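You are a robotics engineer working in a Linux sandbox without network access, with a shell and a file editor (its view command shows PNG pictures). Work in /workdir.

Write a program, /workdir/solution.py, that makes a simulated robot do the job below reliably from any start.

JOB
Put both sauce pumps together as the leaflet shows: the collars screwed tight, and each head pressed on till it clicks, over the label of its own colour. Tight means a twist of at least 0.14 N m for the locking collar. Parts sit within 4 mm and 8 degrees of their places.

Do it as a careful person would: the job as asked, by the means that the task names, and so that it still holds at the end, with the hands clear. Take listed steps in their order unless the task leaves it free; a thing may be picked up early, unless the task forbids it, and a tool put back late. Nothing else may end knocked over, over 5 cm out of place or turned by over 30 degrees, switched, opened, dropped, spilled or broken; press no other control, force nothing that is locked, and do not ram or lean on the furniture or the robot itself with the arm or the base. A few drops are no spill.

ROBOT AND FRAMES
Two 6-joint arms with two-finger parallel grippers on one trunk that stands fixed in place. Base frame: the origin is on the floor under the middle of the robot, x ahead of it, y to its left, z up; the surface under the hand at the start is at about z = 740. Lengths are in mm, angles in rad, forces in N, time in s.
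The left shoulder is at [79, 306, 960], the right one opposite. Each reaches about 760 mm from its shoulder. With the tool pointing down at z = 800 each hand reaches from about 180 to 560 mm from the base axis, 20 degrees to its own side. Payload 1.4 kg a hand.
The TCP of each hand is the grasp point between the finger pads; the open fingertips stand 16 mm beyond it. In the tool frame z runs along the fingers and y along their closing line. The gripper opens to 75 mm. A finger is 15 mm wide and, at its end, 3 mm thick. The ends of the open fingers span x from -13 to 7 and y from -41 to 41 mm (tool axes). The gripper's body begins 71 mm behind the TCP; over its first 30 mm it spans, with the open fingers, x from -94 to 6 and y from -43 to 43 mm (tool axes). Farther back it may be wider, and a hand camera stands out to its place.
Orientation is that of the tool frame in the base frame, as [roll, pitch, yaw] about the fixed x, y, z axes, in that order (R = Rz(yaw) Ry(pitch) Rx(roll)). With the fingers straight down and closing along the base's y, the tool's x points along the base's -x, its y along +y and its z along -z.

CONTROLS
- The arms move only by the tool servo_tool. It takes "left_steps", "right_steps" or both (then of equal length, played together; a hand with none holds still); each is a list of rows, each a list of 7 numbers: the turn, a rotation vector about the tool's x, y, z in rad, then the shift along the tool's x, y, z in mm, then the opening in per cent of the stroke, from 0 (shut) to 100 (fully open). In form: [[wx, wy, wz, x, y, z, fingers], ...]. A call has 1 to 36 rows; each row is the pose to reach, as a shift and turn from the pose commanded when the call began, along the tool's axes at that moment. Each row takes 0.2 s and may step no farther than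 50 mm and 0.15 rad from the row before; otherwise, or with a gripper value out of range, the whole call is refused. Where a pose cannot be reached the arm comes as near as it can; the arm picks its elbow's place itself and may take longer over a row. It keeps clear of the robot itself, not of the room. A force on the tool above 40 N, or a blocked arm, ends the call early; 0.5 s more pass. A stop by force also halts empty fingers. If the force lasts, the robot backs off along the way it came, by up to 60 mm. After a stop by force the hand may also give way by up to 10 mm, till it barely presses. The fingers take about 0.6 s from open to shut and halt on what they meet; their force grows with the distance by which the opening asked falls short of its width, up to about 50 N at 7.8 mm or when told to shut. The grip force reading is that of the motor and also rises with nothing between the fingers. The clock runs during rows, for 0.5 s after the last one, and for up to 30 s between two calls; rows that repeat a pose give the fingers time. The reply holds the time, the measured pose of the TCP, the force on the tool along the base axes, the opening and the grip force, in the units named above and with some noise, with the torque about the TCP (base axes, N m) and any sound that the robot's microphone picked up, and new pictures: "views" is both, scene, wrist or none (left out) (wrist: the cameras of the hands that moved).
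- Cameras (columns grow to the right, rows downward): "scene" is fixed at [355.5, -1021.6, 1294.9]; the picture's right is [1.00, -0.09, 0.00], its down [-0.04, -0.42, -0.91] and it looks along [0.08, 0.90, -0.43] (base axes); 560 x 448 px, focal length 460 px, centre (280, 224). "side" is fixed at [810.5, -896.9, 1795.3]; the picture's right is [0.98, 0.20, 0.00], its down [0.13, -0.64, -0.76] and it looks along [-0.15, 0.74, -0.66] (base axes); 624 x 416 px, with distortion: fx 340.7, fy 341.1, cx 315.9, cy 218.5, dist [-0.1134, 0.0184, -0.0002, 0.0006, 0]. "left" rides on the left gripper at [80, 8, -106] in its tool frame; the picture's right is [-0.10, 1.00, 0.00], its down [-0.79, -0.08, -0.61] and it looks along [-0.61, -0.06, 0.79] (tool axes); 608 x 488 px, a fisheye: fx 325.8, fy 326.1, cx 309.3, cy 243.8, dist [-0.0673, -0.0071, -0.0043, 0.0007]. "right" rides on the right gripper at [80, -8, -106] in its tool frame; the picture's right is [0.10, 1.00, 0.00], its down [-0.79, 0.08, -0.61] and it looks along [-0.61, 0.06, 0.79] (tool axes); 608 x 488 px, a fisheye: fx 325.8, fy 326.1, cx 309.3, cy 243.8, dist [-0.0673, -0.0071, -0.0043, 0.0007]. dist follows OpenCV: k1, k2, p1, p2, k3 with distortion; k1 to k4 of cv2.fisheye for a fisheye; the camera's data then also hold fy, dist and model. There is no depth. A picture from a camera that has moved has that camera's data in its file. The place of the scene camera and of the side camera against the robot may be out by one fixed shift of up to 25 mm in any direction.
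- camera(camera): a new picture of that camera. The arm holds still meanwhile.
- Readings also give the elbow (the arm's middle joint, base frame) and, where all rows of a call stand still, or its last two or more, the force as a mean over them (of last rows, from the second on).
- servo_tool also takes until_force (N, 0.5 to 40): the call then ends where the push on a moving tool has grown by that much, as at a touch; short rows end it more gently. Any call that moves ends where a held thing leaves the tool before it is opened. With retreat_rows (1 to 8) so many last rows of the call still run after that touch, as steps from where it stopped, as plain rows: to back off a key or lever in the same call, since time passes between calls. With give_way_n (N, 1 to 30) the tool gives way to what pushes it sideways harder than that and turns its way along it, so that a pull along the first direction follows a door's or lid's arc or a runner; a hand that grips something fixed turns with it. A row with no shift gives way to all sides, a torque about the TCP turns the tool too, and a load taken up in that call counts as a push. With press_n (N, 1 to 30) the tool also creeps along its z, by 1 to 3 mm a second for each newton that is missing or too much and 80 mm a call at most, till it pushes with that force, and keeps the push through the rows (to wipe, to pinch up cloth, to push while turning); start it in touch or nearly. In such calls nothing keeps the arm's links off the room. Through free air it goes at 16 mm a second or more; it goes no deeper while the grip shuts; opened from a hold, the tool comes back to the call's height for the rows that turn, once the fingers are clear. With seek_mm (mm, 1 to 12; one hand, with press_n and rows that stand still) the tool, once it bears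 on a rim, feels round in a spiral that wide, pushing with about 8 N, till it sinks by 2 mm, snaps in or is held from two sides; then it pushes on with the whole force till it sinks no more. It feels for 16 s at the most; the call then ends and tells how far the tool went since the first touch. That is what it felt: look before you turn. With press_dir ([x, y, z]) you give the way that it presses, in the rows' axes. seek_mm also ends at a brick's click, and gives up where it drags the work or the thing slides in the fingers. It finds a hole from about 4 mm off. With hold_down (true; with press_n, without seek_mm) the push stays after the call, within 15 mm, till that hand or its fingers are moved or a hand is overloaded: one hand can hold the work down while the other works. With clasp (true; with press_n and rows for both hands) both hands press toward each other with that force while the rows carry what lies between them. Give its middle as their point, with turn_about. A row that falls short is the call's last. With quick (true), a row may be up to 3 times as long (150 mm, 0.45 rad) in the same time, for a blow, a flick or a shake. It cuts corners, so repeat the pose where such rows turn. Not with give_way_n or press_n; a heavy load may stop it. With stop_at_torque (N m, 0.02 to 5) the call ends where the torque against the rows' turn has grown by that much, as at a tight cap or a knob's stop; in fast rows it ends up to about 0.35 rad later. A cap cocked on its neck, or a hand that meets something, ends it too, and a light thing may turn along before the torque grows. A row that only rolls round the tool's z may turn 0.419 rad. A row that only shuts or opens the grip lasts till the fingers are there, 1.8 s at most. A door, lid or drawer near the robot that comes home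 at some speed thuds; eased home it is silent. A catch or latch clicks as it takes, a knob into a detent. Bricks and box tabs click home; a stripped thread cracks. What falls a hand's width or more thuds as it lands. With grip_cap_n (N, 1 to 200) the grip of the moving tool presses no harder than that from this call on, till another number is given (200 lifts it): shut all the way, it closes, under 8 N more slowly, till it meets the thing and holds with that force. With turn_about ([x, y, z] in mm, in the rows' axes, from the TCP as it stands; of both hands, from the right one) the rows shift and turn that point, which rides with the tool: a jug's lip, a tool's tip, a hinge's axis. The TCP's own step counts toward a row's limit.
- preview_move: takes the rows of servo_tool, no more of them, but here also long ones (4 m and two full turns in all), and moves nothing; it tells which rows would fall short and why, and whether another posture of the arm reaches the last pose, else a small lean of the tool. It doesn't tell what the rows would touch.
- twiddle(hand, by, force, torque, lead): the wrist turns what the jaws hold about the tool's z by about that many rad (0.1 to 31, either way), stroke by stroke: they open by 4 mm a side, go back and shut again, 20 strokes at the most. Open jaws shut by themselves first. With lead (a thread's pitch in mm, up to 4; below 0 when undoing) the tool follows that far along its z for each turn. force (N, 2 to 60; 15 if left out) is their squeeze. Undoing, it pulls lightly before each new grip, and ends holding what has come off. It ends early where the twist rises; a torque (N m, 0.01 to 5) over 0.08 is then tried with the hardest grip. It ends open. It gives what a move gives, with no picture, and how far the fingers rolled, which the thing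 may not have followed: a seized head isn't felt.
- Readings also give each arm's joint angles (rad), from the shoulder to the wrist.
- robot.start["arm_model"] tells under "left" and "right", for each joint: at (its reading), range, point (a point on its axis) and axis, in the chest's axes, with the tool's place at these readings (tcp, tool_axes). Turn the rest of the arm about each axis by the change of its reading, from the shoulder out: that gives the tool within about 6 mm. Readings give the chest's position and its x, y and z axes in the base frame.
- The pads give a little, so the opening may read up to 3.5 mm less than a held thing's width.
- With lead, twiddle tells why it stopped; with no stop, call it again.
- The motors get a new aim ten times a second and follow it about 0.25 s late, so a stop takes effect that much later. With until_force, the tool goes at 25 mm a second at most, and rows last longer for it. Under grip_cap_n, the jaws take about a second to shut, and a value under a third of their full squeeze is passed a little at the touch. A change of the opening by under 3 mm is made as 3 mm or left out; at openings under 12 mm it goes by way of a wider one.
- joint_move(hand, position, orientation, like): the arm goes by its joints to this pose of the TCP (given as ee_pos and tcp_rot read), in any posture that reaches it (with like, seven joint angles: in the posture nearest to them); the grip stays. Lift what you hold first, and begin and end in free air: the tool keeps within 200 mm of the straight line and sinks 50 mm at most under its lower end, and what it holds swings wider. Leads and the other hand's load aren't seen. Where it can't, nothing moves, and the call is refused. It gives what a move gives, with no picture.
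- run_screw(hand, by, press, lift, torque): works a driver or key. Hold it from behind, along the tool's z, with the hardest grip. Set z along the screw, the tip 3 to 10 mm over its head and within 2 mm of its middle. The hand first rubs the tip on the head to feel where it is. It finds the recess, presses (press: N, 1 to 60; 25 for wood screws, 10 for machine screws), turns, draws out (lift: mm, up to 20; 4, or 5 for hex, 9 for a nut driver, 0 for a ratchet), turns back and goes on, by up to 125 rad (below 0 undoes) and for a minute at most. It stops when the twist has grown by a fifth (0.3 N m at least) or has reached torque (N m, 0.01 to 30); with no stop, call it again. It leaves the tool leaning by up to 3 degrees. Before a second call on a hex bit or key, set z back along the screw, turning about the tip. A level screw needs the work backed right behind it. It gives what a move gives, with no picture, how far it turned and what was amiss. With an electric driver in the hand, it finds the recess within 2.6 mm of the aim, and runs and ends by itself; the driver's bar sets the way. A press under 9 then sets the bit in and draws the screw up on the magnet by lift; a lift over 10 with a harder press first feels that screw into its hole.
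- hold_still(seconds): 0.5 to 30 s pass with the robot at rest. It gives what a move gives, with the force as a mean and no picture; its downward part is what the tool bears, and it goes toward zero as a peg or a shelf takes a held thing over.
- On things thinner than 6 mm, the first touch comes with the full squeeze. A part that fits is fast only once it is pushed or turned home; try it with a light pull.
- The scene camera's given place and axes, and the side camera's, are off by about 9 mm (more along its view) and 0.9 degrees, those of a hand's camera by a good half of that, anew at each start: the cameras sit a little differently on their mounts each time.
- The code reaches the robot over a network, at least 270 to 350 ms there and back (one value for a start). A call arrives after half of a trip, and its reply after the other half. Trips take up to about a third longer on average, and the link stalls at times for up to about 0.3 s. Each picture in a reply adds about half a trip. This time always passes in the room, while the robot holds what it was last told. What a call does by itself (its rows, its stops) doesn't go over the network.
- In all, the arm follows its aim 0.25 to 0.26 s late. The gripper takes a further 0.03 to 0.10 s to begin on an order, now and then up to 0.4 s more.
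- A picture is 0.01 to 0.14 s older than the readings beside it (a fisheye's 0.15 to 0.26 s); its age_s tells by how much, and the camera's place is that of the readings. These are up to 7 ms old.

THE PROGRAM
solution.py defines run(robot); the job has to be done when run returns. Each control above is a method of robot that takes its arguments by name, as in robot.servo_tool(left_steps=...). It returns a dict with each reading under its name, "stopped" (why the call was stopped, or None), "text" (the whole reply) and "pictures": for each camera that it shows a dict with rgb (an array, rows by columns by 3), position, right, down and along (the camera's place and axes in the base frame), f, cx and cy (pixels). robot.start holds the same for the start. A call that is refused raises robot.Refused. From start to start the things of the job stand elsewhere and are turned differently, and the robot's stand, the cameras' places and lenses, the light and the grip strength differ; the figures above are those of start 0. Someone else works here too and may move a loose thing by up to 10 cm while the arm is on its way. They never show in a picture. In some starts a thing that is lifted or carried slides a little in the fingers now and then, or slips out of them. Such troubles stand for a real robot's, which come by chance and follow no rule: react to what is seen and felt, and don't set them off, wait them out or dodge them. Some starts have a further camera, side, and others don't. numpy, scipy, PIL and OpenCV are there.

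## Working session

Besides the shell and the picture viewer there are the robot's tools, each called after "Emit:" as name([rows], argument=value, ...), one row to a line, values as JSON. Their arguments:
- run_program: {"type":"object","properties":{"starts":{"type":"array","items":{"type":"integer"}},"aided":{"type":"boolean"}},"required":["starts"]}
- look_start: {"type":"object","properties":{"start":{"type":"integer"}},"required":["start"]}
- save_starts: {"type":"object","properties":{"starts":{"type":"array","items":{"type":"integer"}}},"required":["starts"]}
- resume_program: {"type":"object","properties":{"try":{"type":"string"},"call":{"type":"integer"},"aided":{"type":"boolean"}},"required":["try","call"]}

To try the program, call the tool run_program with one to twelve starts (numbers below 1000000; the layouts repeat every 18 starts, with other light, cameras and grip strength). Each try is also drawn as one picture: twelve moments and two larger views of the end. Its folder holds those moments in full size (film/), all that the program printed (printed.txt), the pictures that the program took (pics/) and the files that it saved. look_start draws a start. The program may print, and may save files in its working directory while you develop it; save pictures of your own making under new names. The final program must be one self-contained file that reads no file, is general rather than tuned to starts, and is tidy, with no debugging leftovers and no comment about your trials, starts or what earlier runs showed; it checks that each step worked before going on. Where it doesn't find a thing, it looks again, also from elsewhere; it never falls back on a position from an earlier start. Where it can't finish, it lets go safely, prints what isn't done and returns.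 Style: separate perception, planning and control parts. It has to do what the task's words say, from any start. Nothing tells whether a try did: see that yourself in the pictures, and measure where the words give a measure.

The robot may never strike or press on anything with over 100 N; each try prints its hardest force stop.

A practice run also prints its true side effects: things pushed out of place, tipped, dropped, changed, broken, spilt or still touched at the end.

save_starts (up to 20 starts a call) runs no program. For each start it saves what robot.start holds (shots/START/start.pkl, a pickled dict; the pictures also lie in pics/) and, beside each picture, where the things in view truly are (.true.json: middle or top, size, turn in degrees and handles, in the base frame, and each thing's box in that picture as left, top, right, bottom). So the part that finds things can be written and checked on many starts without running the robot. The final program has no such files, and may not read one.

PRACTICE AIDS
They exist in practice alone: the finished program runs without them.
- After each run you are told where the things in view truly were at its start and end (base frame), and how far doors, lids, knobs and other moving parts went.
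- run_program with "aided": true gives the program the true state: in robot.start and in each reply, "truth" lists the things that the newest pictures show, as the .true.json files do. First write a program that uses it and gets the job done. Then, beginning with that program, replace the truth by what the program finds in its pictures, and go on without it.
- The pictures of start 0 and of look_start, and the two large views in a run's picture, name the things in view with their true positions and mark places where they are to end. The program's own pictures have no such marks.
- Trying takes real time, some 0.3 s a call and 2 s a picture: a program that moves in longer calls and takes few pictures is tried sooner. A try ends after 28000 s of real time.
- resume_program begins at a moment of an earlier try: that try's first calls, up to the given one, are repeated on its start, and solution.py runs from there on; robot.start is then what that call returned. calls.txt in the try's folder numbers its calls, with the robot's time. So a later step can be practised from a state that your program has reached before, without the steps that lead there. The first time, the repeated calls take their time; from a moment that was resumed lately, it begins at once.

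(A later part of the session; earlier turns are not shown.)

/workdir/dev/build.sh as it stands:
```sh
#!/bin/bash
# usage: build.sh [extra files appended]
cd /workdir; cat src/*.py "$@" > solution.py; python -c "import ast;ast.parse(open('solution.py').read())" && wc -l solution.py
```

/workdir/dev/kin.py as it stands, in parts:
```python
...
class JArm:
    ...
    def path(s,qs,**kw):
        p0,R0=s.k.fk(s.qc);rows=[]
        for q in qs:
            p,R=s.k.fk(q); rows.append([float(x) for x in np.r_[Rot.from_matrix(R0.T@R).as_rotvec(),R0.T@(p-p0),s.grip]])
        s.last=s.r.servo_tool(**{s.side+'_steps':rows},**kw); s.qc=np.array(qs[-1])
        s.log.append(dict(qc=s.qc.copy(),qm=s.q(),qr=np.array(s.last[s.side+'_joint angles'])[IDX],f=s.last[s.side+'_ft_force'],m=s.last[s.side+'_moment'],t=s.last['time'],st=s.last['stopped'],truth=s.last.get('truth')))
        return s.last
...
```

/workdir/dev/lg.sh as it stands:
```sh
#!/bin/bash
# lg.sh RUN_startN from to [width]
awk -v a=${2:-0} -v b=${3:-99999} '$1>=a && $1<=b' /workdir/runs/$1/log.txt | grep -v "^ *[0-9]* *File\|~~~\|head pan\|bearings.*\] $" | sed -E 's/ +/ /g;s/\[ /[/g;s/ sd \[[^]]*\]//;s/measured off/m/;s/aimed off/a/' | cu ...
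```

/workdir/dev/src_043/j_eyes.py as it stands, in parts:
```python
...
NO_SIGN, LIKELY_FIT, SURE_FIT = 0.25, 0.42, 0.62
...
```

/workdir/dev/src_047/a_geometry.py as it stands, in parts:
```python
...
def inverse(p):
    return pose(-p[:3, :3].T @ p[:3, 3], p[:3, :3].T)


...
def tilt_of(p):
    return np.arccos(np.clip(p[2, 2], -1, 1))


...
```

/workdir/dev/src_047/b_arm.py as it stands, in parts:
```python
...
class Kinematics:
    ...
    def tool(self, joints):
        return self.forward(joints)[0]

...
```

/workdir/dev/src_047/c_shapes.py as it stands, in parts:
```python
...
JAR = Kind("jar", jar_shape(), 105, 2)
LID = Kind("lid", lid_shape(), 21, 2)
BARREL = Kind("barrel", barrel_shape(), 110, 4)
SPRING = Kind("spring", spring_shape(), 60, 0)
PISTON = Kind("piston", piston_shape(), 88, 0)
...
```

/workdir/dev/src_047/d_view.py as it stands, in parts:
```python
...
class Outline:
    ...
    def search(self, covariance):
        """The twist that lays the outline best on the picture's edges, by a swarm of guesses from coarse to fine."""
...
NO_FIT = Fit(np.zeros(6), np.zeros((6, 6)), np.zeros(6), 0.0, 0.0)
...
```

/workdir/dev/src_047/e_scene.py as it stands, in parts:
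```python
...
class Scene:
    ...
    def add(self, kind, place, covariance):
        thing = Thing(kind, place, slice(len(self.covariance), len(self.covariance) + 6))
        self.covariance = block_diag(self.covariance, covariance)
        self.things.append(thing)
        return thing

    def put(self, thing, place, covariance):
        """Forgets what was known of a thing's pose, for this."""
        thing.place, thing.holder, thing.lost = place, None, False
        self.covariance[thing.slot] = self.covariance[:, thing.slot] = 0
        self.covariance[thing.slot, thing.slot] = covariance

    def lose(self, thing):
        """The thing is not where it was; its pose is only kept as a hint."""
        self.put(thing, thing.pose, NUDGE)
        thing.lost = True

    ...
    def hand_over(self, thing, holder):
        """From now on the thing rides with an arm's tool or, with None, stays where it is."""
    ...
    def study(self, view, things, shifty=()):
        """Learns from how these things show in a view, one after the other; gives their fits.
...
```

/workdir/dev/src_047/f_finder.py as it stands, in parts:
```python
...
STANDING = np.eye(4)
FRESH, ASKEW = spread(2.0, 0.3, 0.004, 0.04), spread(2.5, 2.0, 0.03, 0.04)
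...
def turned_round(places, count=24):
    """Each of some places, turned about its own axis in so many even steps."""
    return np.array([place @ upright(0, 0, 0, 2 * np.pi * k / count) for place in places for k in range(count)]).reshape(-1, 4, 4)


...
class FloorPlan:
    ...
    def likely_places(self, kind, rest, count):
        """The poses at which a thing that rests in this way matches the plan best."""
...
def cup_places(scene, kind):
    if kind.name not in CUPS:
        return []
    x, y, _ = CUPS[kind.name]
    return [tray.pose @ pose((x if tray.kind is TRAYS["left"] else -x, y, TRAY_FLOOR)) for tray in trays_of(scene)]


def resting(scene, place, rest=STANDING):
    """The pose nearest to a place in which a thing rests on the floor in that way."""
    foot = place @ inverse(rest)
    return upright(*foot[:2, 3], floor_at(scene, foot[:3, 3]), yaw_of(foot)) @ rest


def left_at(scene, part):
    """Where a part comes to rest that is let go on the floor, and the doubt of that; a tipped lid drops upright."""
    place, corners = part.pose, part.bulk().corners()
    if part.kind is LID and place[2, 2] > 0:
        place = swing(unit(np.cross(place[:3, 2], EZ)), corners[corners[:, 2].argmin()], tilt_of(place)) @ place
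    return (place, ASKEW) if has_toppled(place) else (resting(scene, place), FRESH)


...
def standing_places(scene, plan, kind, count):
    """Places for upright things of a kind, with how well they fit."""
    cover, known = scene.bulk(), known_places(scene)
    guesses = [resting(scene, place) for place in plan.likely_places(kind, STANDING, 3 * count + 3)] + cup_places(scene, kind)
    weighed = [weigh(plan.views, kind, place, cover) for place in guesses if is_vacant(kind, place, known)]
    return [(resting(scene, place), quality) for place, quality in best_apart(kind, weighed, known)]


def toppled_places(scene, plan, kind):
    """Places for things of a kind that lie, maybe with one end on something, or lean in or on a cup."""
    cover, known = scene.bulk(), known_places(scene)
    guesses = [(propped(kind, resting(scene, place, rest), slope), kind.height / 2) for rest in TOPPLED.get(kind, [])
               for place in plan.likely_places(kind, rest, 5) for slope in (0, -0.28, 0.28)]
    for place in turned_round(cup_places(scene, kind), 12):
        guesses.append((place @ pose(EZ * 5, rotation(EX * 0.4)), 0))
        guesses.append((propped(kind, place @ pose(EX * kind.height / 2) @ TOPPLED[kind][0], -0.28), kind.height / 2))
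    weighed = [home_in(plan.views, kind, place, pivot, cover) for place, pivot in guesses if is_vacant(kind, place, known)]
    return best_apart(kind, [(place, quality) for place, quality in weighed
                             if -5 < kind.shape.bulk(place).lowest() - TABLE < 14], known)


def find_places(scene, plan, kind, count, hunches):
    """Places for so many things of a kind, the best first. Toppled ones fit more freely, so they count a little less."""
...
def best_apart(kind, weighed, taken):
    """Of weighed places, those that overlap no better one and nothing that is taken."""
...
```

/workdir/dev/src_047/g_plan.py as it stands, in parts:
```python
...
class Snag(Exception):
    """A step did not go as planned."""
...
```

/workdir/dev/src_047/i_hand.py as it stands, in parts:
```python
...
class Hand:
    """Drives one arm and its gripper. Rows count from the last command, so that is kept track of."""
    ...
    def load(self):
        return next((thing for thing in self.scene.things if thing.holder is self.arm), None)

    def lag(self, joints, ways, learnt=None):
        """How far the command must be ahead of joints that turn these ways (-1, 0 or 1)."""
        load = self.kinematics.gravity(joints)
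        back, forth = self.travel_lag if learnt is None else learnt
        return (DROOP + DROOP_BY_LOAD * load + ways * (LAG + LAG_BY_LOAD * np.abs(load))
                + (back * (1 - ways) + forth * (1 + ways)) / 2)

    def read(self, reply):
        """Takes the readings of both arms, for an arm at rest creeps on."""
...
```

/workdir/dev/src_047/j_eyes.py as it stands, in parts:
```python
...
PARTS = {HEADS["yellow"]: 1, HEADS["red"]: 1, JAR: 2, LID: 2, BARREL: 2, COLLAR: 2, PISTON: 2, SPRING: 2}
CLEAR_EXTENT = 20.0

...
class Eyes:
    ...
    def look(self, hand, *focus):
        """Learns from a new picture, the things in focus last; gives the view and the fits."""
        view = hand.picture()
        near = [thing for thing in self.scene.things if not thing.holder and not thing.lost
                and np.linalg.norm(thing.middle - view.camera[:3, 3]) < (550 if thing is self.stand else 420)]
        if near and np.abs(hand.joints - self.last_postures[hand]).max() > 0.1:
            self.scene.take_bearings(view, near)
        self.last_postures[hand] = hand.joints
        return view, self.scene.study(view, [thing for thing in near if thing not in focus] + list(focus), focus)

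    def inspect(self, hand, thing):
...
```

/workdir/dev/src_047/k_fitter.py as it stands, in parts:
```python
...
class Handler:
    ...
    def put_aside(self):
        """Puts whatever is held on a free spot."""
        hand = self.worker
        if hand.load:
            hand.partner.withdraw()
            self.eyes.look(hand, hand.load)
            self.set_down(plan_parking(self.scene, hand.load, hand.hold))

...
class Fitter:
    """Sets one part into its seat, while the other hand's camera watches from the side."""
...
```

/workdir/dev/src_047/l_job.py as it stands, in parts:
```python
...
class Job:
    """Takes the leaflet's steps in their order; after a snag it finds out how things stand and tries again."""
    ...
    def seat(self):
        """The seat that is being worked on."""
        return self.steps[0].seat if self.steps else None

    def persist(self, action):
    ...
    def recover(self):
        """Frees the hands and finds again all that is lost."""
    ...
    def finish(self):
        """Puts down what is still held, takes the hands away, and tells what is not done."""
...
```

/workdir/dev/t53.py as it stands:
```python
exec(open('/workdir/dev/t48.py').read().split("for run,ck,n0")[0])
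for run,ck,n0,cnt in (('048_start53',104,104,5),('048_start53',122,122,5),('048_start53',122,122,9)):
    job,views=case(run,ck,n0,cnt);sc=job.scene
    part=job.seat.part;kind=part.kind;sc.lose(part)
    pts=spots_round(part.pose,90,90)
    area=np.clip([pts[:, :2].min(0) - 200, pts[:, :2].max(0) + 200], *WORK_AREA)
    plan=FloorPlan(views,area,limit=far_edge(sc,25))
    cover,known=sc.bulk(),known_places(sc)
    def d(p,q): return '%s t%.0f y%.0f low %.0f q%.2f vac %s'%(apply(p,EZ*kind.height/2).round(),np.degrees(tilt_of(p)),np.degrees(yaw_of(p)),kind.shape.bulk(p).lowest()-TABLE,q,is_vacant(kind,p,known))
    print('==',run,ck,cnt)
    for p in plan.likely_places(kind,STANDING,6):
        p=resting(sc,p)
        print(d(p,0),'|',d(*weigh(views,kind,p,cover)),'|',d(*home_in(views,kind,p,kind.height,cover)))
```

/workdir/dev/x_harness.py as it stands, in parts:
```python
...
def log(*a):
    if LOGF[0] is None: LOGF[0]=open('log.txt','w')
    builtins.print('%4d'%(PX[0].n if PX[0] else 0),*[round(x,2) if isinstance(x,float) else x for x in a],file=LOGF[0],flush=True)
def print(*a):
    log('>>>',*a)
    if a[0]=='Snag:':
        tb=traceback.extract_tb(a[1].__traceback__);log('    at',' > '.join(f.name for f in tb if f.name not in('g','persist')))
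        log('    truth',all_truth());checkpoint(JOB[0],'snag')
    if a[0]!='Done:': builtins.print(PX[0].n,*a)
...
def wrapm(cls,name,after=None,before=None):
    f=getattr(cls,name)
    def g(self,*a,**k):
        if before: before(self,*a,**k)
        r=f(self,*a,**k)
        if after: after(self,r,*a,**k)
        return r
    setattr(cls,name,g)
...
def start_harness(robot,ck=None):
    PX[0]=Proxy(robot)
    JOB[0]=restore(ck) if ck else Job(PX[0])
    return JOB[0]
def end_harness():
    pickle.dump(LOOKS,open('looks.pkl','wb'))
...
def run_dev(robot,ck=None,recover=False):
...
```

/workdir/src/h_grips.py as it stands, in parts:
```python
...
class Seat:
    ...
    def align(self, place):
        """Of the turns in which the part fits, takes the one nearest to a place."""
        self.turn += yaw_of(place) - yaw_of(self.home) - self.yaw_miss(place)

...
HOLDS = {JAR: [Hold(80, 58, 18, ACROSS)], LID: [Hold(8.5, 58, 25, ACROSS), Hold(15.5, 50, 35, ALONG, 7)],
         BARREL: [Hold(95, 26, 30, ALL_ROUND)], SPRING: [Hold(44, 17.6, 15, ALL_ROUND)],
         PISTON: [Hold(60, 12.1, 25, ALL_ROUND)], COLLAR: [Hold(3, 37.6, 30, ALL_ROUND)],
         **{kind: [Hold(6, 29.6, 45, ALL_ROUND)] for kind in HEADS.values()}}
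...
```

```bash
cd /workdir && export OMP_NUM_THREADS=1 OPENBLAS_NUM_THREADS=1; cat dev/ed.py; python - <<'E'
exec(open('dev/ed.py').read())
f='src/f_finder.py'
import os
p=f if os.path.exists(f) else None
s=open(f).read()
def rep(s,a,b):
    assert s.count(a)==1,a
    return s.replace(a,b)
s=rep(s,'''def left_at(scene, part):''','''def settled(scene, place):
    """A fitted pose, set upright on the floor unless it clearly leans."""
    return place if tilt_of(place) > 0.06 else resting(scene, place)


def left_at(scene, part):''')
s=rep(s,'''    return [(resting(scene, place), quality) for place, quality in best_apart(kind, weighed, known)]''','''    return [(settled(scene, place), quality) for place, quality in best_apart(kind, weighed, known)]''')
s=rep(s,'''    """Places for things of a kind that lie, maybe with one end on something, or lean in or on a cup."""''','''    """Places for things of a kind that lie or stand, maybe with one end on something, or lean in or on a cup."""''')
s=rep(s,'''    for place in turned_round(cup_places(scene, kind), 12):''','''    guesses += [(resting(scene, place), kind.height) for place in plan.likely_places(kind, STANDING, 3)]
    for place in turned_round(cup_places(scene, kind), 12):''')
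s=rep(s,'''    return best_apart(kind, [(place, quality) for place, quality in weighed
''','''    return best_apart(kind, [(settled(scene, place), quality) for place, quality in weighed
''')
open(f,'w').write(s)
f='src/j_eyes.py'
s=open(f).read()
s=rep(s,'''CLEAR_EXTENT = 20.0''','''CLEAR_EXTENT, PLAIN_EXTENT = 20.0, 100.0''')
s=rep(s,'''        return view, self.scene.study(view, [thing for thing in near if thing not in focus] + list(focus), focus)
''','''        fits = self.scene.study(view, [thing for thing in near if thing not in focus] + list(focus), focus)
        stand_fit = fits.get(self.stand, NO_FIT)
        if stand_fit.extent > PLAIN_EXTENT and stand_fit.quality < 0.6 * NO_SIGN:
            self.scene.lose(self.stand)
            raise Snag("the stand is not where it was")
        return view, fits
''')
open(f,'w').write(s)
E
grep -n "NO_FIT\|^Fit" src/*.py | head; cat >> dev/t53.py <<'E'
    print('  FOUND',' | '.join(d(p,q) for p,q in find_places(sc,plan,kind,1,())[:3]))
E
python dev/t53.py | grep "==\|FOUND"; python dev/t48.py
```

```text
def sub(f,a,b,n=1):
    s=open(f).read();assert a in s,(f,a);open(f,'w').write(s.replace(a,b,n))
def between(f,a,b,new):
    s=open(f).read();i=s.index(a);k=s.index(b,i) if b else len(s);open(f,'w').write(s[:i]+new+s[k:])
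src/d_view.py:192:Fit = namedtuple("Fit", "twist information evidence quality extent")
src/d_view.py:193:NO_FIT = Fit(np.zeros(6), np.zeros((6, 6)), np.zeros(6), 0.0, 0.0)
src/d_view.py:212:        return NO_FIT
src/f_finder.py:167:        fits = [fit_shape(view, kind.shape, place, covariance, view.cover + cover) for view in views] + [NO_FIT]
src/h_grips.py:10:Fitting = namedtuple("Fitting", "support mouth depth farther probe entry short clear forces play")
src/j_eyes.py:35:        stand_fit = fits.get(self.stand, NO_FIT)
== 048_start53 104 5
  FOUND [458. 436. 803.] t9 y67 low 4 q0.70 vac True
== 048_start53 122 5
  FOUND [296. 450. 796.] t0 y-3 low 4 q0.22 vac True | [324. 319. 784.] t95 y-178 low 6 q0.22 vac True
== 048_start53 122 9
  FOUND [457. 436. 803.] t11 y68 low 4 q0.79 vac True | [294. 323. 796.] t0 y-3 low 4 q0.27 vac True | [298. 478. 799.] t4 y175 low 4 q0.21 vac True
== 044_start206 76 piston [ 358. -265.  788.] t0 0.60 | [205. 257. 761.] t80 0.26 | [ 345. -508.  784.] t0 0.24 | [ 282. -511.  784.] t0 0.21 6 s
== 044_start206 76 piston [ 358. -266.  788.] t0 0.75 | [ 428. -191.  788.] t0 0.03 2 s
== 044_start207 413 spring [ 502. -107.  761.] t108 0.71 | [469. -87. 774.] t0 0.27 | [ 493. -133.  774.] t0 0.24 | [ 307. -104.  746.] t86 0.18 8 s
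== 038_start100 406 barrel [661. 412. 765.] t106 0.60 | [519. 319. 799.] t0 0.25 | [429. 371. 799.] t0 0.22 | [582. 354. 772.] t103 0.07 25 s
== 038_start101 264 barrel [511. 368. 802.] t16 0.51 | [349. 283. 799.] t0 0.19 | [432. 251. 776.] t93 0.15 23 s
== 038_start103 245 barrel [ 517. -333.  767.] t95 0.54 | [617. -93. 803.] t30 0.26 | [ 327. -346.  799.] t0 0.23 | [422. -61. 795.] t0 0.20 32 s
== 038_start104 333 barrel [547. 338. 800.] t32 0.57 | [344. 227. 799.] t0 0.23 | [ 515. -272.  799.] t0 0.22 | [388. 229. 799.] t0 0.17 23 s
== 044_start205 264 barrel [ 432. -341.  768.] t75 0.56 | [ 340. -377.  795.] t0 0.27 | [ 451. -121.  795.] t5 0.17 | [ 380. -388.  795.] t0 0.00 17 s
== 044_start205 295 barrel [ 435. -321.  772.] t108 0.24 | [247. 562. 799.] t0 0.24 | [ 451. -117.  799.] t0 0.22 | [398. -70. 799.] t0 0.21 20 s
== 044_start205 365 barrel [ 342. -171.  760.] t86 0.63 | [ 315. -120.  765.] t94 0.44 | [ 365. -379.  795.] t0 0.28 | [ 411. -378.  788.] t4 0.19 21 s
== 044_start205 498 barrel [331. 317. 756.] t86 0.69 | [341. 374. 759.] t93 0.41 | [247. 197. 888.] t1 0.38 | [257. 197. 877.] t1 0.37 15 s
```

```bash
cd /workdir && cat > dev/x_res.py <<'E'
def run(robot):
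    N=int(re.search(r'start(\d+)',os.getcwd()).group(1))
    ck,rec,count={53:('048_start53/ck_104',True,5),48:('048_start48/ck_53',False,2)}[N]
    work=Job.work
    def short(job):
        job.steps=job.steps[:count];work(job)
    Job.work=short
    run_dev(robot,f'/workdir/runs/{ck}.pkl',rec)
E
dev/build.sh dev/x_harness.py dev/x_res.py; sed -n 1,3p runs/048_start53/calls.txt; sed -n 102,107p runs/048_start53/calls.txt | cut -c1-150; sed -n 52,55p runs/048_start48/calls.txt | cut -c1-150; ls runs | tail -14
```

```text
2968 solution.py
1 3.2 s servo_tool
2 5.9 s servo_tool
3 8.0 s servo_tool
102 374.1 s servo_tool
103 375.2 s servo_tool
104 379.8 s servo_tool
105 381.9 s servo_tool
106 382.9 s joint_move
107 385.6 s servo_tool
52 239.0 s servo_tool
53 240.1 s servo_tool
54 263.1 s servo_tool
55 264.2 s servo_tool
047_start44
047_start45
047_start46
047_start47
048_start48
048_start49
048_start50
048_start51
048_start52
048_start53
048_start54
048_start55
048_start56
048_start57
```

Emit:
resume_program(try="048_start53", call=104, aided=true)

```text
start 53: the program ran to its end; ended at 1095 s after 257 calls; force stops 0; side effects: none; picture: runs/049_start53/film.png
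truly, at the start (base frame, mm): sauce pump stand middle [359.0, 62.0, 765.0], turned 54.0 degrees; sauce jar middle [516.0, 472.0, 796.0], turned -94.0 degrees; jar lid middle [367.0, 482.0, 754.0], turned -94.0 degrees; pump barrel middle [526.0, 390.0, 799.0], turned -94.0 degrees; pump spring middle [481.0, 319.0, 774.0], turned -94.0 degrees; pump piston middle [431.0, 396.0, 788.0], turned -94.0 degrees; sauce jar middle [513.0, -335.0, 796.0], turned -147.0 degrees; jar lid middle [358.0, -342.0, 754.0], turned -81.0 degrees; pump barrel middle [391.0, -443.0, 795.0], turned 27.0 degrees; pump spring middle [463.0, -190.0, 774.0], turned -90.0 degrees; pump piston middle [408.0, -263.0, 788.0], turned -90.0 degrees; locking collar middle [392.0, 330.0, 752.0], turned -4.0 degrees; yellow pump head middle [296.0, -245.0, 758.0], turned -90.0 degrees; locking collar middle [373.0, -195.0, 752.0], turned 0.0 degrees; red pump head middle [318.0, 385.0, 758.0], turned -94.0 degrees; right sauce pump tray middle [403.0, -275.0, 749.0], turned -90.0 degrees
truly, at the end (base frame, mm): sauce pump stand middle [359.0, 62.0, 765.0], turned 54.0 degrees; sauce jar middle [389.0, 105.0, 798.0], turned -126.0 degrees; jar lid middle [389.0, 105.0, 855.0], turned -126.0 degrees; pump barrel middle [388.0, 105.0, 834.0], turned -126.0 degrees; pump spring middle [481.0, 319.0, 774.0], turned -94.0 degrees; pump piston middle [431.0, 396.0, 788.0], turned -94.0 degrees; sauce jar middle [328.0, 19.0, 798.0], turned -126.0 degrees; jar lid middle [328.0, 19.0, 855.0], turned -125.0 degrees; pump barrel middle [327.0, 18.0, 834.0], turned -36.0 degrees; pump spring middle [463.0, -190.0, 774.0], turned -90.0 degrees; pump piston middle [408.0, -263.0, 788.0], turned -90.0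 degrees; locking collar middle [392.0, 330.0, 752.0], turned -4.0 degrees; yellow pump head middle [296.0, -245.0, 758.0], turned -90.0 degrees; locking collar middle [373.0, -195.0, 752.0], turned 0.0 degrees; red pump head middle [318.0, 385.0, 758.0], turned -94.0 degrees; left sauce pump tray middle [427.0, 408.0, 749.0], turned -94.0 degrees
122 Snag: the barrel is not where it was
361 Both pumps are together.
```

Emit:
resume_program(try="048_start48", call=53, aided=true)

```text
start 48: the program ran to its end; ended at 455 s after 78 calls; force stops 0; side effects: none; picture: runs/050_start48/film.png
truly, at the start (base frame, mm): sauce pump stand middle [353.0, 135.0, 765.0], turned 100.0 degrees; sauce jar middle [470.0, 588.0, 796.0], turned -84.0 degrees; jar lid middle [321.0, 571.0, 754.0], turned -84.0 degrees; pump barrel middle [494.0, 508.0, 799.0], turned -84.0 degrees; pump spring middle [463.0, 431.0, 774.0], turned -84.0 degrees; pump piston middle [400.0, 498.0, 788.0], turned -84.0 degrees; sauce jar middle [468.0, -248.0, 796.0], turned -41.0 degrees; jar lid middle [335.0, -228.0, 754.0], turned -14.0 degrees; pump barrel middle [502.0, -164.0, 799.0], turned -88.0 degrees; pump spring middle [460.0, -92.0, 774.0], turned -88.0 degrees; pump piston middle [407.0, -166.0, 788.0], turned -88.0 degrees; locking collar middle [373.0, 426.0, 752.0], turned 6.0 degrees; yellow pump head middle [294.0, -152.0, 758.0], turned -88.0 degrees; locking collar middle [370.0, -99.0, 752.0], turned 2.0 degrees; red pump head middle [290.0, 467.0, 758.0], turned -84.0 degrees; red staff t-shirt middle [438.0, -487.0, 784.0], its own corners (two of the hem, then the upper outer ends) [[429.0, -393.0, 744.0], [457.0, -497.0, 742.0], [308.0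, -406.0, 752.0], [497.0, -417.0, 741.0]], the middle of its top edge [405.0, -598.0, 745.0], 12% lying open
truly, at the end (base frame, mm): sauce pump stand middle [353.0, 135.0, 765.0], turned 100.0 degrees; sauce jar middle [342.0, 186.0, 798.0], turned -80.0 degrees; jar lid middle [321.0, 571.0, 754.0], turned -84.0 degrees; pump barrel middle [494.0, 508.0, 799.0], turned -84.0 degrees; pump spring middle [463.0, 431.0, 774.0], turned -84.0 degrees; pump piston middle [400.0, 498.0, 788.0], turned -84.0 degrees; sauce jar middle [361.0, 82.0, 798.0], turned -80.0 degrees; jar lid middle [335.0, -228.0, 754.0], turned -14.0 degrees; pump barrel middle [502.0, -164.0, 799.0], turned -88.0 degrees; pump spring middle [460.0, -92.0, 774.0], turned -88.0 degrees; pump piston middle [407.0, -166.0, 788.0], turned -88.0 degrees; locking collar middle [373.0, 426.0, 752.0], turned 6.0 degrees; yellow pump head middle [294.0, -152.0, 758.0], turned -88.0 degrees; locking collar middle [370.0, -99.0, 752.0], turned 2.0 degrees; red pump head middle [290.0, 467.0, 758.0], turned -84.0 degrees; red staff t-shirt middle [438.0, -487.0, 784.0], its own corners (two of the hem, then the upper outer ends) [[429.0, -393.0, 744.0], [457.0, -497.0, 742.0], [308.0, -406.0, 752.0], [497.0, -417.0, 741.0]], the middle of its top edge [405.0, -598.0, 745.0], 12% lying open
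131 Both pumps are together.
```

```bash
cd /workdir && dev/lg.sh 049_start53 104 175 | grep -v "bearings\| a \[" | cut -c1-190 | head -50; cat > dev/x_res.py <<'E'
def run(robot):
    work=Job.work
    def short(job):
        job.steps=job.steps[:3];work(job)
    Job.work=short
    run_dev(robot)
E
dev/build.sh dev/x_harness.py dev/x_res.py
```

```text
 110 look l barrel:0.19/46
 112 look l barrel:0.24/55
 115 look l barrel:0.21/72 piston:0.08/39
 117 look l barrel:0.35/64
 119 look l barrel:0.34/47
 119 finds toppl jar 5 views [457 436 804]/t10:0.76 [309 474 806]/t107:0.23
 119 finds find_ jar 5 views [457 436 804]/t10:0.71 [309 474 806]/t107:0.18
 120 CHECKPOINT fitting the red pump's jar rss 186 t 436.7 wall 318 cpu 12
 120 TAKE jar left at [449. 440. 752.] tilt 10 pitch 20 cost 3.4 h 80
 122 look l barrel:0.24/58 *jar:0.81/146
 122 >>> Snag: the barrel is not where it was
 122 at do > fetch > pick_up > take > reach_for > inspect
 122 truth sta [359 62 765] y54 t0 jar [451 440 803] y-112 t10 lid [367 481 754] y-94 t0 bar [536 387 800] y-96 t13 spr [481 319 774] y-94 t0 pis [431 396 788] y-94 t0 ja
 122 CHECKPOINT snag rss 186 t 441.1 wall 323 cpu 13
 126 look l 
 128 look l 
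 131 look l 
 131 finds toppl barrel 3 views [542 382 801]/t13:0.69 [460 -244 770]/t86:0.14
 131 finds find_ barrel 3 views [542 382 801]/t13:0.64 [389 429 799]/t0:0.21 [460 -244 770]/t86:0.09
 134 look l 
 135 TAKE jar left at [449. 440. 753.] tilt 10 pitch 20 cost 3.5 h 80
 137 look l *jar:0.82/144
 139 look l *jar:0.75/168
 142 look l *jar:0.67/195
 143 gripped 57.5 17.3 place [29. 0. 91.4] F [-1.3 -0.5 3.9] M [-0.09 0.02 -0.03]
 145 look l *jar:0.62/174
 147 look l *stand:0.80/84
 149 look r *stand:0.86/296 *jar:0.83/88
 150 look l *stand:0.78/84 *jar:0.56/175
 150 m [-8.7 4.3 14.7] rot [0.5 1.3 0. ] q 0.65 st 0.1 | jar [383 107 855] y-126 t2 sta [359 62 765] y54 t0
 153 look r *stand:0.88/289 *jar:0.86/73
 154 look l *stand:0.87/101 *jar:0.56/174
 154 m [0.5 -0.7 6.1] rot [-0.3 -0.5 0.1] q 0.65 st 0.1 | jar [390 103 847] y-126 t1 sta [359 62 765] y54 t0
 159 dipped off [-2.2 0.3 -5.2] rot [0.6 0.6 -0. ] at mouth [-0.09 -1.05] F [0.1 -0.4 0.9] M [0. -0.01 0. ]
 160 look r *stand:0.87/281 *jar:0.80/75
 161 look l *stand:0.82/90 *jar:0.55/153
 161 m [-1.6 0.6 -5.3] rot [1. 0.4 0.1] q 0.63 st 0.1 | jar [389 104 835] y-126 t1 sta [359 62 765] y54 t0
 162 lowered (0, 3) off [0.3 0.9 -25.5] rot [0.1 0.1 -0.2] F [-0.7 -0.6 1.2] M [0.04 -0.05 0.09]
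 163 look r *stand:0.87/289 *jar:0.76/67
 164 look l *stand:0.72/101 *jar:0.57/146
 164 m [-0.8 1.7 -26.1] rot [0.4 0.1 -0.1] q 0.63 st 0.1 | jar [389 105 814] y-126 t0 sta [359 62 765] y54 t0
 165 lowered (3, 3) off [-1.8 1.6 -41.8] rot [0.5 0.3 -0.1] F [-1. 0.7 8.1] M [0.07 -0.22 0.05]
 166 look r *stand:0.88/291 *jar:0.62/69
 167 look l *stand:0.69/111 *jar:0.55/138
 167 m [-1.2 1.1 -42. ] rot [0.4 0.4 -0.3] q 0.57 st 0.1 | jar [389 105 799] y-126 t0 sta [359 62 765] y54 t0
 171 look r *stand:0.86/291 *jar:0.63/114
 172 look l *stand:0.68/120 *jar:0.58/145
 172 m [-1.1 1.6 -42.2] rot [0.6 -0.2 -0.6] q 0.60 st 0.1 | jar [389 105 798] y-126 t0 sta [359 62 765] y54 t0
 173 >>> Done: fitting the red pump's jar
 173 CHECKPOINT fitting the yellow pump's lid rss 193 t 604.4 wall 507 cpu 37
2966 solution.py
```

Emit:
run_program(starts=[48], aided=true)

```text
start 48: the program ran to its end; ended at 682 s after 198 calls; force stops 0; side effects: none; picture: runs/051_start48/film.png
truly, at the start (base frame, mm): sauce pump stand middle [353.0, 135.0, 765.0], turned 100.0 degrees; sauce jar middle [470.0, 588.0, 796.0], turned -84.0 degrees; jar lid middle [321.0, 571.0, 754.0], turned -84.0 degrees; pump barrel middle [494.0, 508.0, 799.0], turned -84.0 degrees; pump spring middle [463.0, 431.0, 774.0], turned -84.0 degrees; pump piston middle [400.0, 498.0, 788.0], turned -84.0 degrees; sauce jar middle [468.0, -248.0, 796.0], turned -41.0 degrees; jar lid middle [335.0, -228.0, 754.0], turned -14.0 degrees; pump barrel middle [502.0, -164.0, 799.0], turned -88.0 degrees; pump spring middle [460.0, -92.0, 774.0], turned -88.0 degrees; pump piston middle [407.0, -166.0, 788.0], turned -88.0 degrees; locking collar middle [373.0, 426.0, 752.0], turned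 6.0 degrees; yellow pump head middle [294.0, -152.0, 758.0], turned -88.0 degrees; locking collar middle [370.0, -99.0, 752.0], turned 2.0 degrees; red pump head middle [290.0, 467.0, 758.0], turned -84.0 degrees; red staff t-shirt middle [438.0, -487.0, 784.0], its own corners (two of the hem, then the upper outer ends) [[429.0, -393.0, 744.0], [457.0, -497.0, 742.0], [308.0, -406.0, 752.0], [497.0, -417.0, 741.0]], the middle of its top edge [405.0, -598.0, 745.0], 12% lying open
truly, at the end (base frame, mm): sauce pump stand middle [353.0, 135.0, 765.0], turned 100.0 degrees; sauce jar middle [343.0, 186.0, 798.0], turned -80.0 degrees; jar lid middle [321.0, 571.0, 754.0], turned -84.0 degrees; pump barrel middle [494.0, 508.0, 799.0], turned -84.0 degrees; pump piston middle [400.0, 498.0, 788.0], turned -84.0 degrees; sauce jar middle [361.0, 82.0, 798.0], turned -80.0 degrees; jar lid middle [361.0, 82.0, 856.0], turned -79.0 degrees; pump barrel middle [502.0, -164.0, 799.0], turned -88.0 degrees; pump spring middle [460.0, -92.0, 774.0], turned -88.0 degrees; pump piston middle [407.0, -166.0, 788.0], turned -88.0 degrees; locking collar middle [373.0, 426.0, 752.0], turned 6.0 degrees; yellow pump head middle [294.0, -152.0, 758.0], turned -88.0 degrees; locking collar middle [370.0, -99.0, 752.0], turned 2.0 degrees; red pump head middle [290.0, 467.0, 758.0], turned -84.0 degrees; red staff t-shirt middle [438.0, -487.0, 784.0], its own corners (two of the hem, then the upper outer ends) [[429.0, -393.0, 744.0], [457.0, -497.0, 742.0], [308.0, -406.0, 752.0], [497.0, -417.0, 741.0]], the middle of its top edge [405.0, -598.0, 745.0], 12% lying open; left sauce pump tray middle [393.0, 509.0, 749.0], turned -84.0 degrees
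146 Snag: a part slipped out of the right hand
198 Both pumps are together.
```

```bash
cd /workdir && sed -n 62,68p runs/048_start48/calls.txt; cat > dev/x_res.py <<'E'
def run(robot):
    job=start_harness(robot,'/workdir/runs/048_start48/ck_53.pkl');PX[0].n=65
    L={l['n']:l for l in pickle.load(open('/workdir/runs/048_start48/looks.pkl','rb'))}[64]
    right,left=job.hands['right'],job.hands['left'];fitter=job.steps[0];jar=fitter.part
    right.read(robot.start)
    for h in (left,right): h.command,h.command_known=h.joints+h.lag(h.joints,np.zeros(6)),False
    right.opening=0;right.hold=HOLDS[JAR][0];job.handler.worker=right
    held=[p for n,p,f,lost,h in L['things'] if h][0]
    job.scene.put(jar,right.arm.tool@inverse(L['tools']['right'][0])@held,FRESH);job.scene.hand_over(jar,right.arm)
    fitter.seat.align(jar.pose);fitter.watcher=left
    first=[fitter.measure]
    def do():
        if first: first.pop()()
        Fitter.do(fitter)
    job.steps=job.steps[:3]
    try:
        Job.persist(job,do);job.steps.pop(0);job.work()
    except Exception: log(traceback.format_exc())
    job.finish();end_harness()
E
dev/build.sh dev/x_harness.py dev/x_res.py
```

```text
62 279.8 s servo_tool
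63 287.9 s servo_tool
64 289.0 s servo_tool
65 294.2 s servo_tool
66 295.3 s servo_tool
67 297.4 s servo_tool
68 302.3 s servo_tool
2979 solution.py
```

Emit:
resume_program(try="048_start48", call=65, aided=true)

```text
start 48: the program ran to its end; ended at 695 s after 141 calls; force stops 0; side effects: none; picture: runs/052_start48/film.png
truly, at the start (base frame, mm): sauce pump stand middle [353.0, 135.0, 765.0], turned 100.0 degrees; sauce jar middle [470.0, 588.0, 796.0], turned -84.0 degrees; jar lid middle [321.0, 571.0, 754.0], turned -84.0 degrees; pump barrel middle [494.0, 508.0, 799.0], turned -84.0 degrees; pump spring middle [463.0, 431.0, 774.0], turned -84.0 degrees; pump piston middle [400.0, 498.0, 788.0], turned -84.0 degrees; sauce jar middle [468.0, -248.0, 796.0], turned -41.0 degrees; jar lid middle [335.0, -228.0, 754.0], turned -14.0 degrees; pump barrel middle [502.0, -164.0, 799.0], turned -88.0 degrees; pump spring middle [460.0, -92.0, 774.0], turned -88.0 degrees; pump piston middle [407.0, -166.0, 788.0], turned -88.0 degrees; locking collar middle [373.0, 426.0, 752.0], turned 6.0 degrees; yellow pump head middle [294.0, -152.0, 758.0], turned -88.0 degrees; locking collar middle [370.0, -99.0, 752.0], turned 2.0 degrees; red pump head middle [290.0, 467.0, 758.0], turned -84.0 degrees; red staff t-shirt middle [438.0, -487.0, 784.0], its own corners (two of the hem, then the upper outer ends) [[429.0, -393.0, 744.0], [457.0, -497.0, 742.0], [308.0, -406.0, 752.0], [497.0, -417.0, 741.0]], the middle of its top edge [405.0, -598.0, 745.0], 12% lying open
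truly, at the end (base frame, mm): sauce pump stand middle [392.0, 92.0, 765.0], turned 101.0 degrees; sauce jar middle [381.0, 144.0, 798.0], turned -79.0 degrees; jar lid middle [321.0, 571.0, 754.0], turned -84.0 degrees; pump barrel middle [494.0, 508.0, 799.0], turned -84.0 degrees; pump piston middle [400.0, 498.0, 788.0], turned -84.0 degrees; sauce jar middle [401.0, 40.0, 798.0], turned -79.0 degrees; jar lid middle [401.0, 40.0, 856.0], turned -79.0 degrees; pump barrel middle [502.0, -164.0, 799.0], turned -88.0 degrees; pump spring middle [460.0, -92.0, 774.0], turned -88.0 degrees; pump piston middle [407.0, -166.0, 788.0], turned -88.0 degrees; locking collar middle [373.0, 426.0, 752.0], turned 6.0 degrees; yellow pump head middle [295.0, -152.0, 758.0], turned -88.0 degrees; locking collar middle [370.0, -99.0, 752.0], turned 2.0 degrees; red pump head middle [290.0, 467.0, 758.0], turned -84.0 degrees; red staff t-shirt middle [438.0, -487.0, 784.0], its own corners (two of the hem, then the upper outer ends) [[429.0, -393.0, 744.0], [457.0, -497.0, 742.0], [308.0, -406.0, 752.0], [497.0, -417.0, 741.0]], the middle of its top edge [405.0, -598.0, 745.0], 12% lying open; left sauce pump tray middle [393.0, 509.0, 749.0], turned -84.0 degrees
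67 Snag: the stand is not where it was
206 Both pumps are together.
```

```bash
cd /workdir && dev/lg.sh 052_start48 65 135 | grep -v " a \[" | cut -c1-170 | head -60
```

```text
 65 CHECKPOINT fitting the yellow pump's jar rss 98 t None wall 37 cpu 0
 66 bearings 0.42/200 [19.7 -6.7 11. -15.6 19.2 -9.7] ASTRAY
 66 SHIFTED FAR jar
 66 look l *stand:0.36/235 *jar:0.68/104
 67 SHIFTED FAR jar
 67 >>> Snag: the stand is not where it was
 67 at do > measure > look
 67 truth sta [392 92 765] y101 t0 jar [470 588 796] y-84 t0 lid [321 571 754] y-84 t0 bar [494 508 799] y-84 t0 spr [463 431 774] y-84 t0 pis [400 498 788] y-84 t0 jar [
 67 CHECKPOINT snag rss 187 t 297.6 wall 44 cpu 2
 75 look l 
 78 look l 
 80 look l 
 80 finds find_ stand 3 views [392 88 765]/t0:0.70 [399 47 765]/t0:0.33 [384 133 765]/t0:0.32
 82 look r *jar:0.56/172
 82 SET DOWN [421. -240. 744.] tilt 0
 84 look r *jar:0.69/172
 88 lowered (0, 2) off [19.6 -276.5 -46.5] rot [-0.1 0.2 -10.2] F [-0.6 -0.2 6.7] M [0.13 -0.13 -0.02]
 92 look r *jar:0.74/165
 92 now sta [392 92 765] y101 t0 jar [470 588 796] y-84 t0 lid [321 571 754] y-84 t0 bar [494 508 799] y-84 t0 spr [463 431 774] y-84 t0 pis [400 498 788] y-84 t0 jar [42
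 92 TAKE jar right at [420. -240. 744.] tilt 1 pitch 20 cost 1.2 h 80
 94 look r *jar:0.83/144
 96 look r *jar:0.75/164
 98 look r *jar:0.64/193
 101 gripped 57.7 17.8 place [30.8 -0. 93.3] F [-0.4 0.2 0. ] M [0.01 -0.03 0.02]
 103 look r *jar:0.67/175
 105 look r *stand:0.61/180
 107 look l *stand:0.84/183 *jar:0.72/103
 108 look r *stand:0.62/176 *jar:0.64/175
 108 m [-8. -0.8 13.4] rot [-0.6 0.5 0.7] q 0.67 st 0.5 | jar [394 41 854] y-79 t2 sta [392 92 765] y101 t0
 110 look l *stand:0.86/179 *jar:0.75/103
 111 look r *stand:0.68/195 *jar:0.62/175
 111 m [0.3 -0.1 4.2] rot [0. -0.3 0.1] q 0.67 st 0.5 | jar [402 41 845] y-79 t0 sta [392 92 765] y101 t0
 118 dipped off [-0.6 -0.8 -7.7] rot [-0.5 0.3 -0. ] at mouth [1.31 1.4 ] F [-2.1 -1.4 -0.9] M [-0.03 -0.04 0.04]
 119 look l *stand:0.83/181 *jar:0.76/74
 120 look r *stand:0.68/188 *jar:0.57/152
 120 m [-1.1 -1.1 -8.9] rot [-0.6 0.3 -0.1] q 0.63 st 0.4 | jar [401 40 832] y-79 t1 sta [392 92 765] y101 t0
 121 lowered (0, 3) off [-1.1 -0. -26.2] rot [-0. -0. 0.] F [0.6 0.9 0.4] M [-0.02 -0.03 0.03]
 122 look l *stand:0.78/182 *jar:0.75/63
 123 look r *stand:0.66/198 *jar:0.55/145
 123 m [-1.2 -1.2 -27.3] rot [-0.3 0.2 -0.2] q 0.61 st 0.4 | jar [401 40 813] y-79 t1 sta [392 92 765] y101 t0
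 124 lowered (3, 3) off [-2.2 -2.6 -43. ] rot [-0.6 0.4 -0.1] F [-1. 0.6 8.5] M [-0.17 -0.16 -0.05]
 125 look l *stand:0.77/186 *jar:0.74/51
 126 look r *stand:0.68/207 *jar:0.55/139
 126 m [-1.5 -1.4 -41.9] rot [-0.4 0. -0.2] q 0.60 st 0.4 | jar [401 40 799] y-79 t0 sta [392 92 765] y101 t0
 130 look l *stand:0.78/185 *jar:0.78/62
 131 look r *stand:0.67/210 *jar:0.72/138
 131 m [-1.5 -1.6 -41.7] rot [-0.4 -0.2 -0.1] q 0.73 st 0.4 | jar [401 40 798] y-79 t0 sta [392 92 765] y101 t0
 132 CHECKPOINT fitting the red pump's jar rss 187 t 486.1 wall 219 cpu 17
 132 TAKE jar left at [474. 589. 745.] tilt 1 pitch 20 cost 1.2 h 80
 135 look l *jar:0.80/146
```

```bash
cd /workdir; for f in runs/0{2,3,4,5}*_start*/log.txt; do grep -A2 "left the tool" $f | grep -o "stopped in row [0-9]* \|at do.*" | uniq | tr '\n' ' ' | sed "s|^|$(echo $f | cut -d/ -f2): |" | cut -c1-330; grep -q "left the tool" $f && echo; done | grep -v "^$"; grep -n "def route" -A38 src/g_plan.py
```

```text
031_start0: stopped in row 1  
037_start10: stopped in row 7  at do > bring > travel > follow > play > notice_drops stopped in row 6  at do > fetch > pick_up > rise > slide > trace > follow > play > notice_drops stopped in row 4  at do > bring > travel > follow > play > notice_drops 
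038_start12: stopped in row 6  at do > fetch > pick_up > rise > slide > trace > follow > play > notice_drops 
038_start9: stopped in row 6  at do > fetch > pick_up > rise > slide > trace > follow > play > notice_drops 
044_start203: stopped in row 6  at do > fetch > pick_up > rise > slide > trace > follow > play > notice_drops 
044_start205: stopped in row 9  at do > bring > travel > follow > play > notice_drops stopped in row 6  at do > fetch > pick_up > rise > slide > trace > follow > play > notice_drops stopped in row 6  at do > fetch > pick_up > rise > slide > trace > follow > play > notice_drops stopped in row 15  at do > bring > travel > follow >
044_start207: stopped in row 7  at do > enter > take_aim > settle > land > play > notice_drops 
044_start25: stopped in row 5  at do > bring > travel > follow > play > notice_drops stopped in row 6  at do > fetch > pick_up > rise > slide > trace > follow > play > notice_drops 
045_start32: stopped in row 7  at do > fetch > pick_up > rise > slide > trace > follow > play > notice_drops stopped in row 6  at do > fetch > pick_up > rise > slide > trace > follow > play > notice_drops stopped in row 15  at do > bring > travel > follow > play > notice_drops 
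048_start53: stopped in row 13  at do > bring > travel > follow > play > notice_drops 
051_start48: stopped in row 11  at do > bring > travel > follow > play > notice_drops 
89:    def route(self, goal, opening):
90-        """Postures from where the arm is to the goal, as clear of everything as its two ends allow."""
91-        if not self.arm.kinematics.leeway(goal) > -0.02:
92-            raise OutOfReach(f"the {self.arm.side} arm cannot reach there")
93-        start = self.arm.stance.joints
94-        ends = [(self.arm.tool_at(joints)[:3, 3], self.clearance(joints, opening)) for joints in (start, goal)]
95-        ways = [[start, goal]] + [[start, self.raised(start, up), self.raised(goal, down), goal]
96-                                  for up, down in ((40, 40), (100, 20), (20, 100), (100, 100), (180, 180))]
97-        drawn_in = [np.r_[joints[0], parked(self.arm)[1:5], joints[5]] for joints in (start, goal)]
98-        ways += [[start, self.raised(start, rise), *drawn_in, self.raised(goal, rise), goal] for rise in (60, 160)]
99-        best, least = None, 12.0
100-        for way in ways:
101-            path, shortfall = through(way, 0.035), 0.0
102-            for joints in path[1:-1]:
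103-                position = self.arm.tool_at(joints)[:3, 3]
104-                need = min(TRAVEL_MARGIN, *(gap - 2 + 0.25 * np.linalg.norm(position - end) for end, gap in ends))
105-                shortfall = max(shortfall, need - self.clearance(joints, opening, need))
106-                if shortfall >= least:
107-                    break
108-            if shortfall < least:
109-                best, least = path, shortfall
110-            if least < 0.1:
111-                break
112-        if best is None:
113-            raise OutOfReach(f"the {self.arm.side} arm has no clear route")
114-        return best
115-
116-    def lookouts(self, point, opening, worth, count, cover=Bulk(), nearest=130.0):
117-        """Clear postures from which the arm's camera has the point in sight past the cover, the worthiest first.
118-
119-        worth rates the vectors from the point to the camera.
120-        """
121-        arm = self.arm
122-        offsets, tools, seen = sight_lines(arm, nearest)
123-        tools[:, :3, 3] += point
124-        joints = arm.joints_for(tools)
125-        usable = np.flatnonzero(arm.kinematics.leeway(joints) > 0.12)
126-        usable = usable[~gripper_bulk(np.eye(4), opening).hides(arm.eye[:3, 3], seen[usable], 16)]
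127-        usable = usable[~cover.hides(point, point + offsets[usable], 7)]
```

```bash
cd /workdir && cat > dev/x_drop.py <<'E'

# dev only: parts are let fall in mid-travel to rehearse the recovery
N=int(re.search(r'start(\d+)',os.getcwd()).group(1))
RNG=np.random.default_rng(N);DROPPED=set();ARMED=[]
EARLY=N%10<6
ATTEMPTS=6
def arm_drop(s):
    early=s.part.kind in (JAR,LID,BARREL)
    if s.seat not in DROPPED and early==EARLY and (early or s.part.kind not in (SPRING,PISTON) or RNG.random()<0.5):
        ARMED.append(1)
    DROPPED.add(s.seat)
wrapm(Fitter,'bring',before=arm_drop,after=lambda s,r:ARMED.clear())
_call=Hand.call
def call(self,control,**k):
    key=self.side+'_steps'
    if ARMED and self.load and control=='servo_tool' and len(k[key])>=8:
        ARMED.clear();rows=[list(r) for r in k[key]];n=int(RNG.integers(4,min(15,len(rows)-2)))
        rows=rows[:n+2]
        for r in rows[n-1:]: r[6]=min(100,(self.hold.width+16)/75*100)
        rows+=[rows[-1][:]]+[rows[-1][:6]+[0] for _ in range(8)]
        log('DROP',self.load.kind.name,'row',n,'of',len(k[key]))
        r=dict(_call(self,control,**{key:rows}));r['stopped']='the held thing left the tool'
        return r
    return _call(self,control,**k)
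Hand.call=call
def work(job):
    if EARLY: job.steps=job.steps[:6]
    while job.steps:
        try:
            job.persist(job.steps[0].do);print('Done:',job.steps.pop(0).name)
        except Snag as s:
            print('FAILED',job.steps[0].name);colour=job.seat.colour
            job.steps=[s for s in job.steps if s.seat.colour!=colour]
            job.seats=[s for s in job.seats if s.colour!=colour or s.part.fitted]
            try: job.handler.put_aside();job.recover()
            except Snag as s: print('Snag:',s)
Job.work=work
def run(robot): run_dev(robot)
E
dev/build.sh dev/x_harness.py dev/x_drop.py
```

```text
2998 solution.py
```

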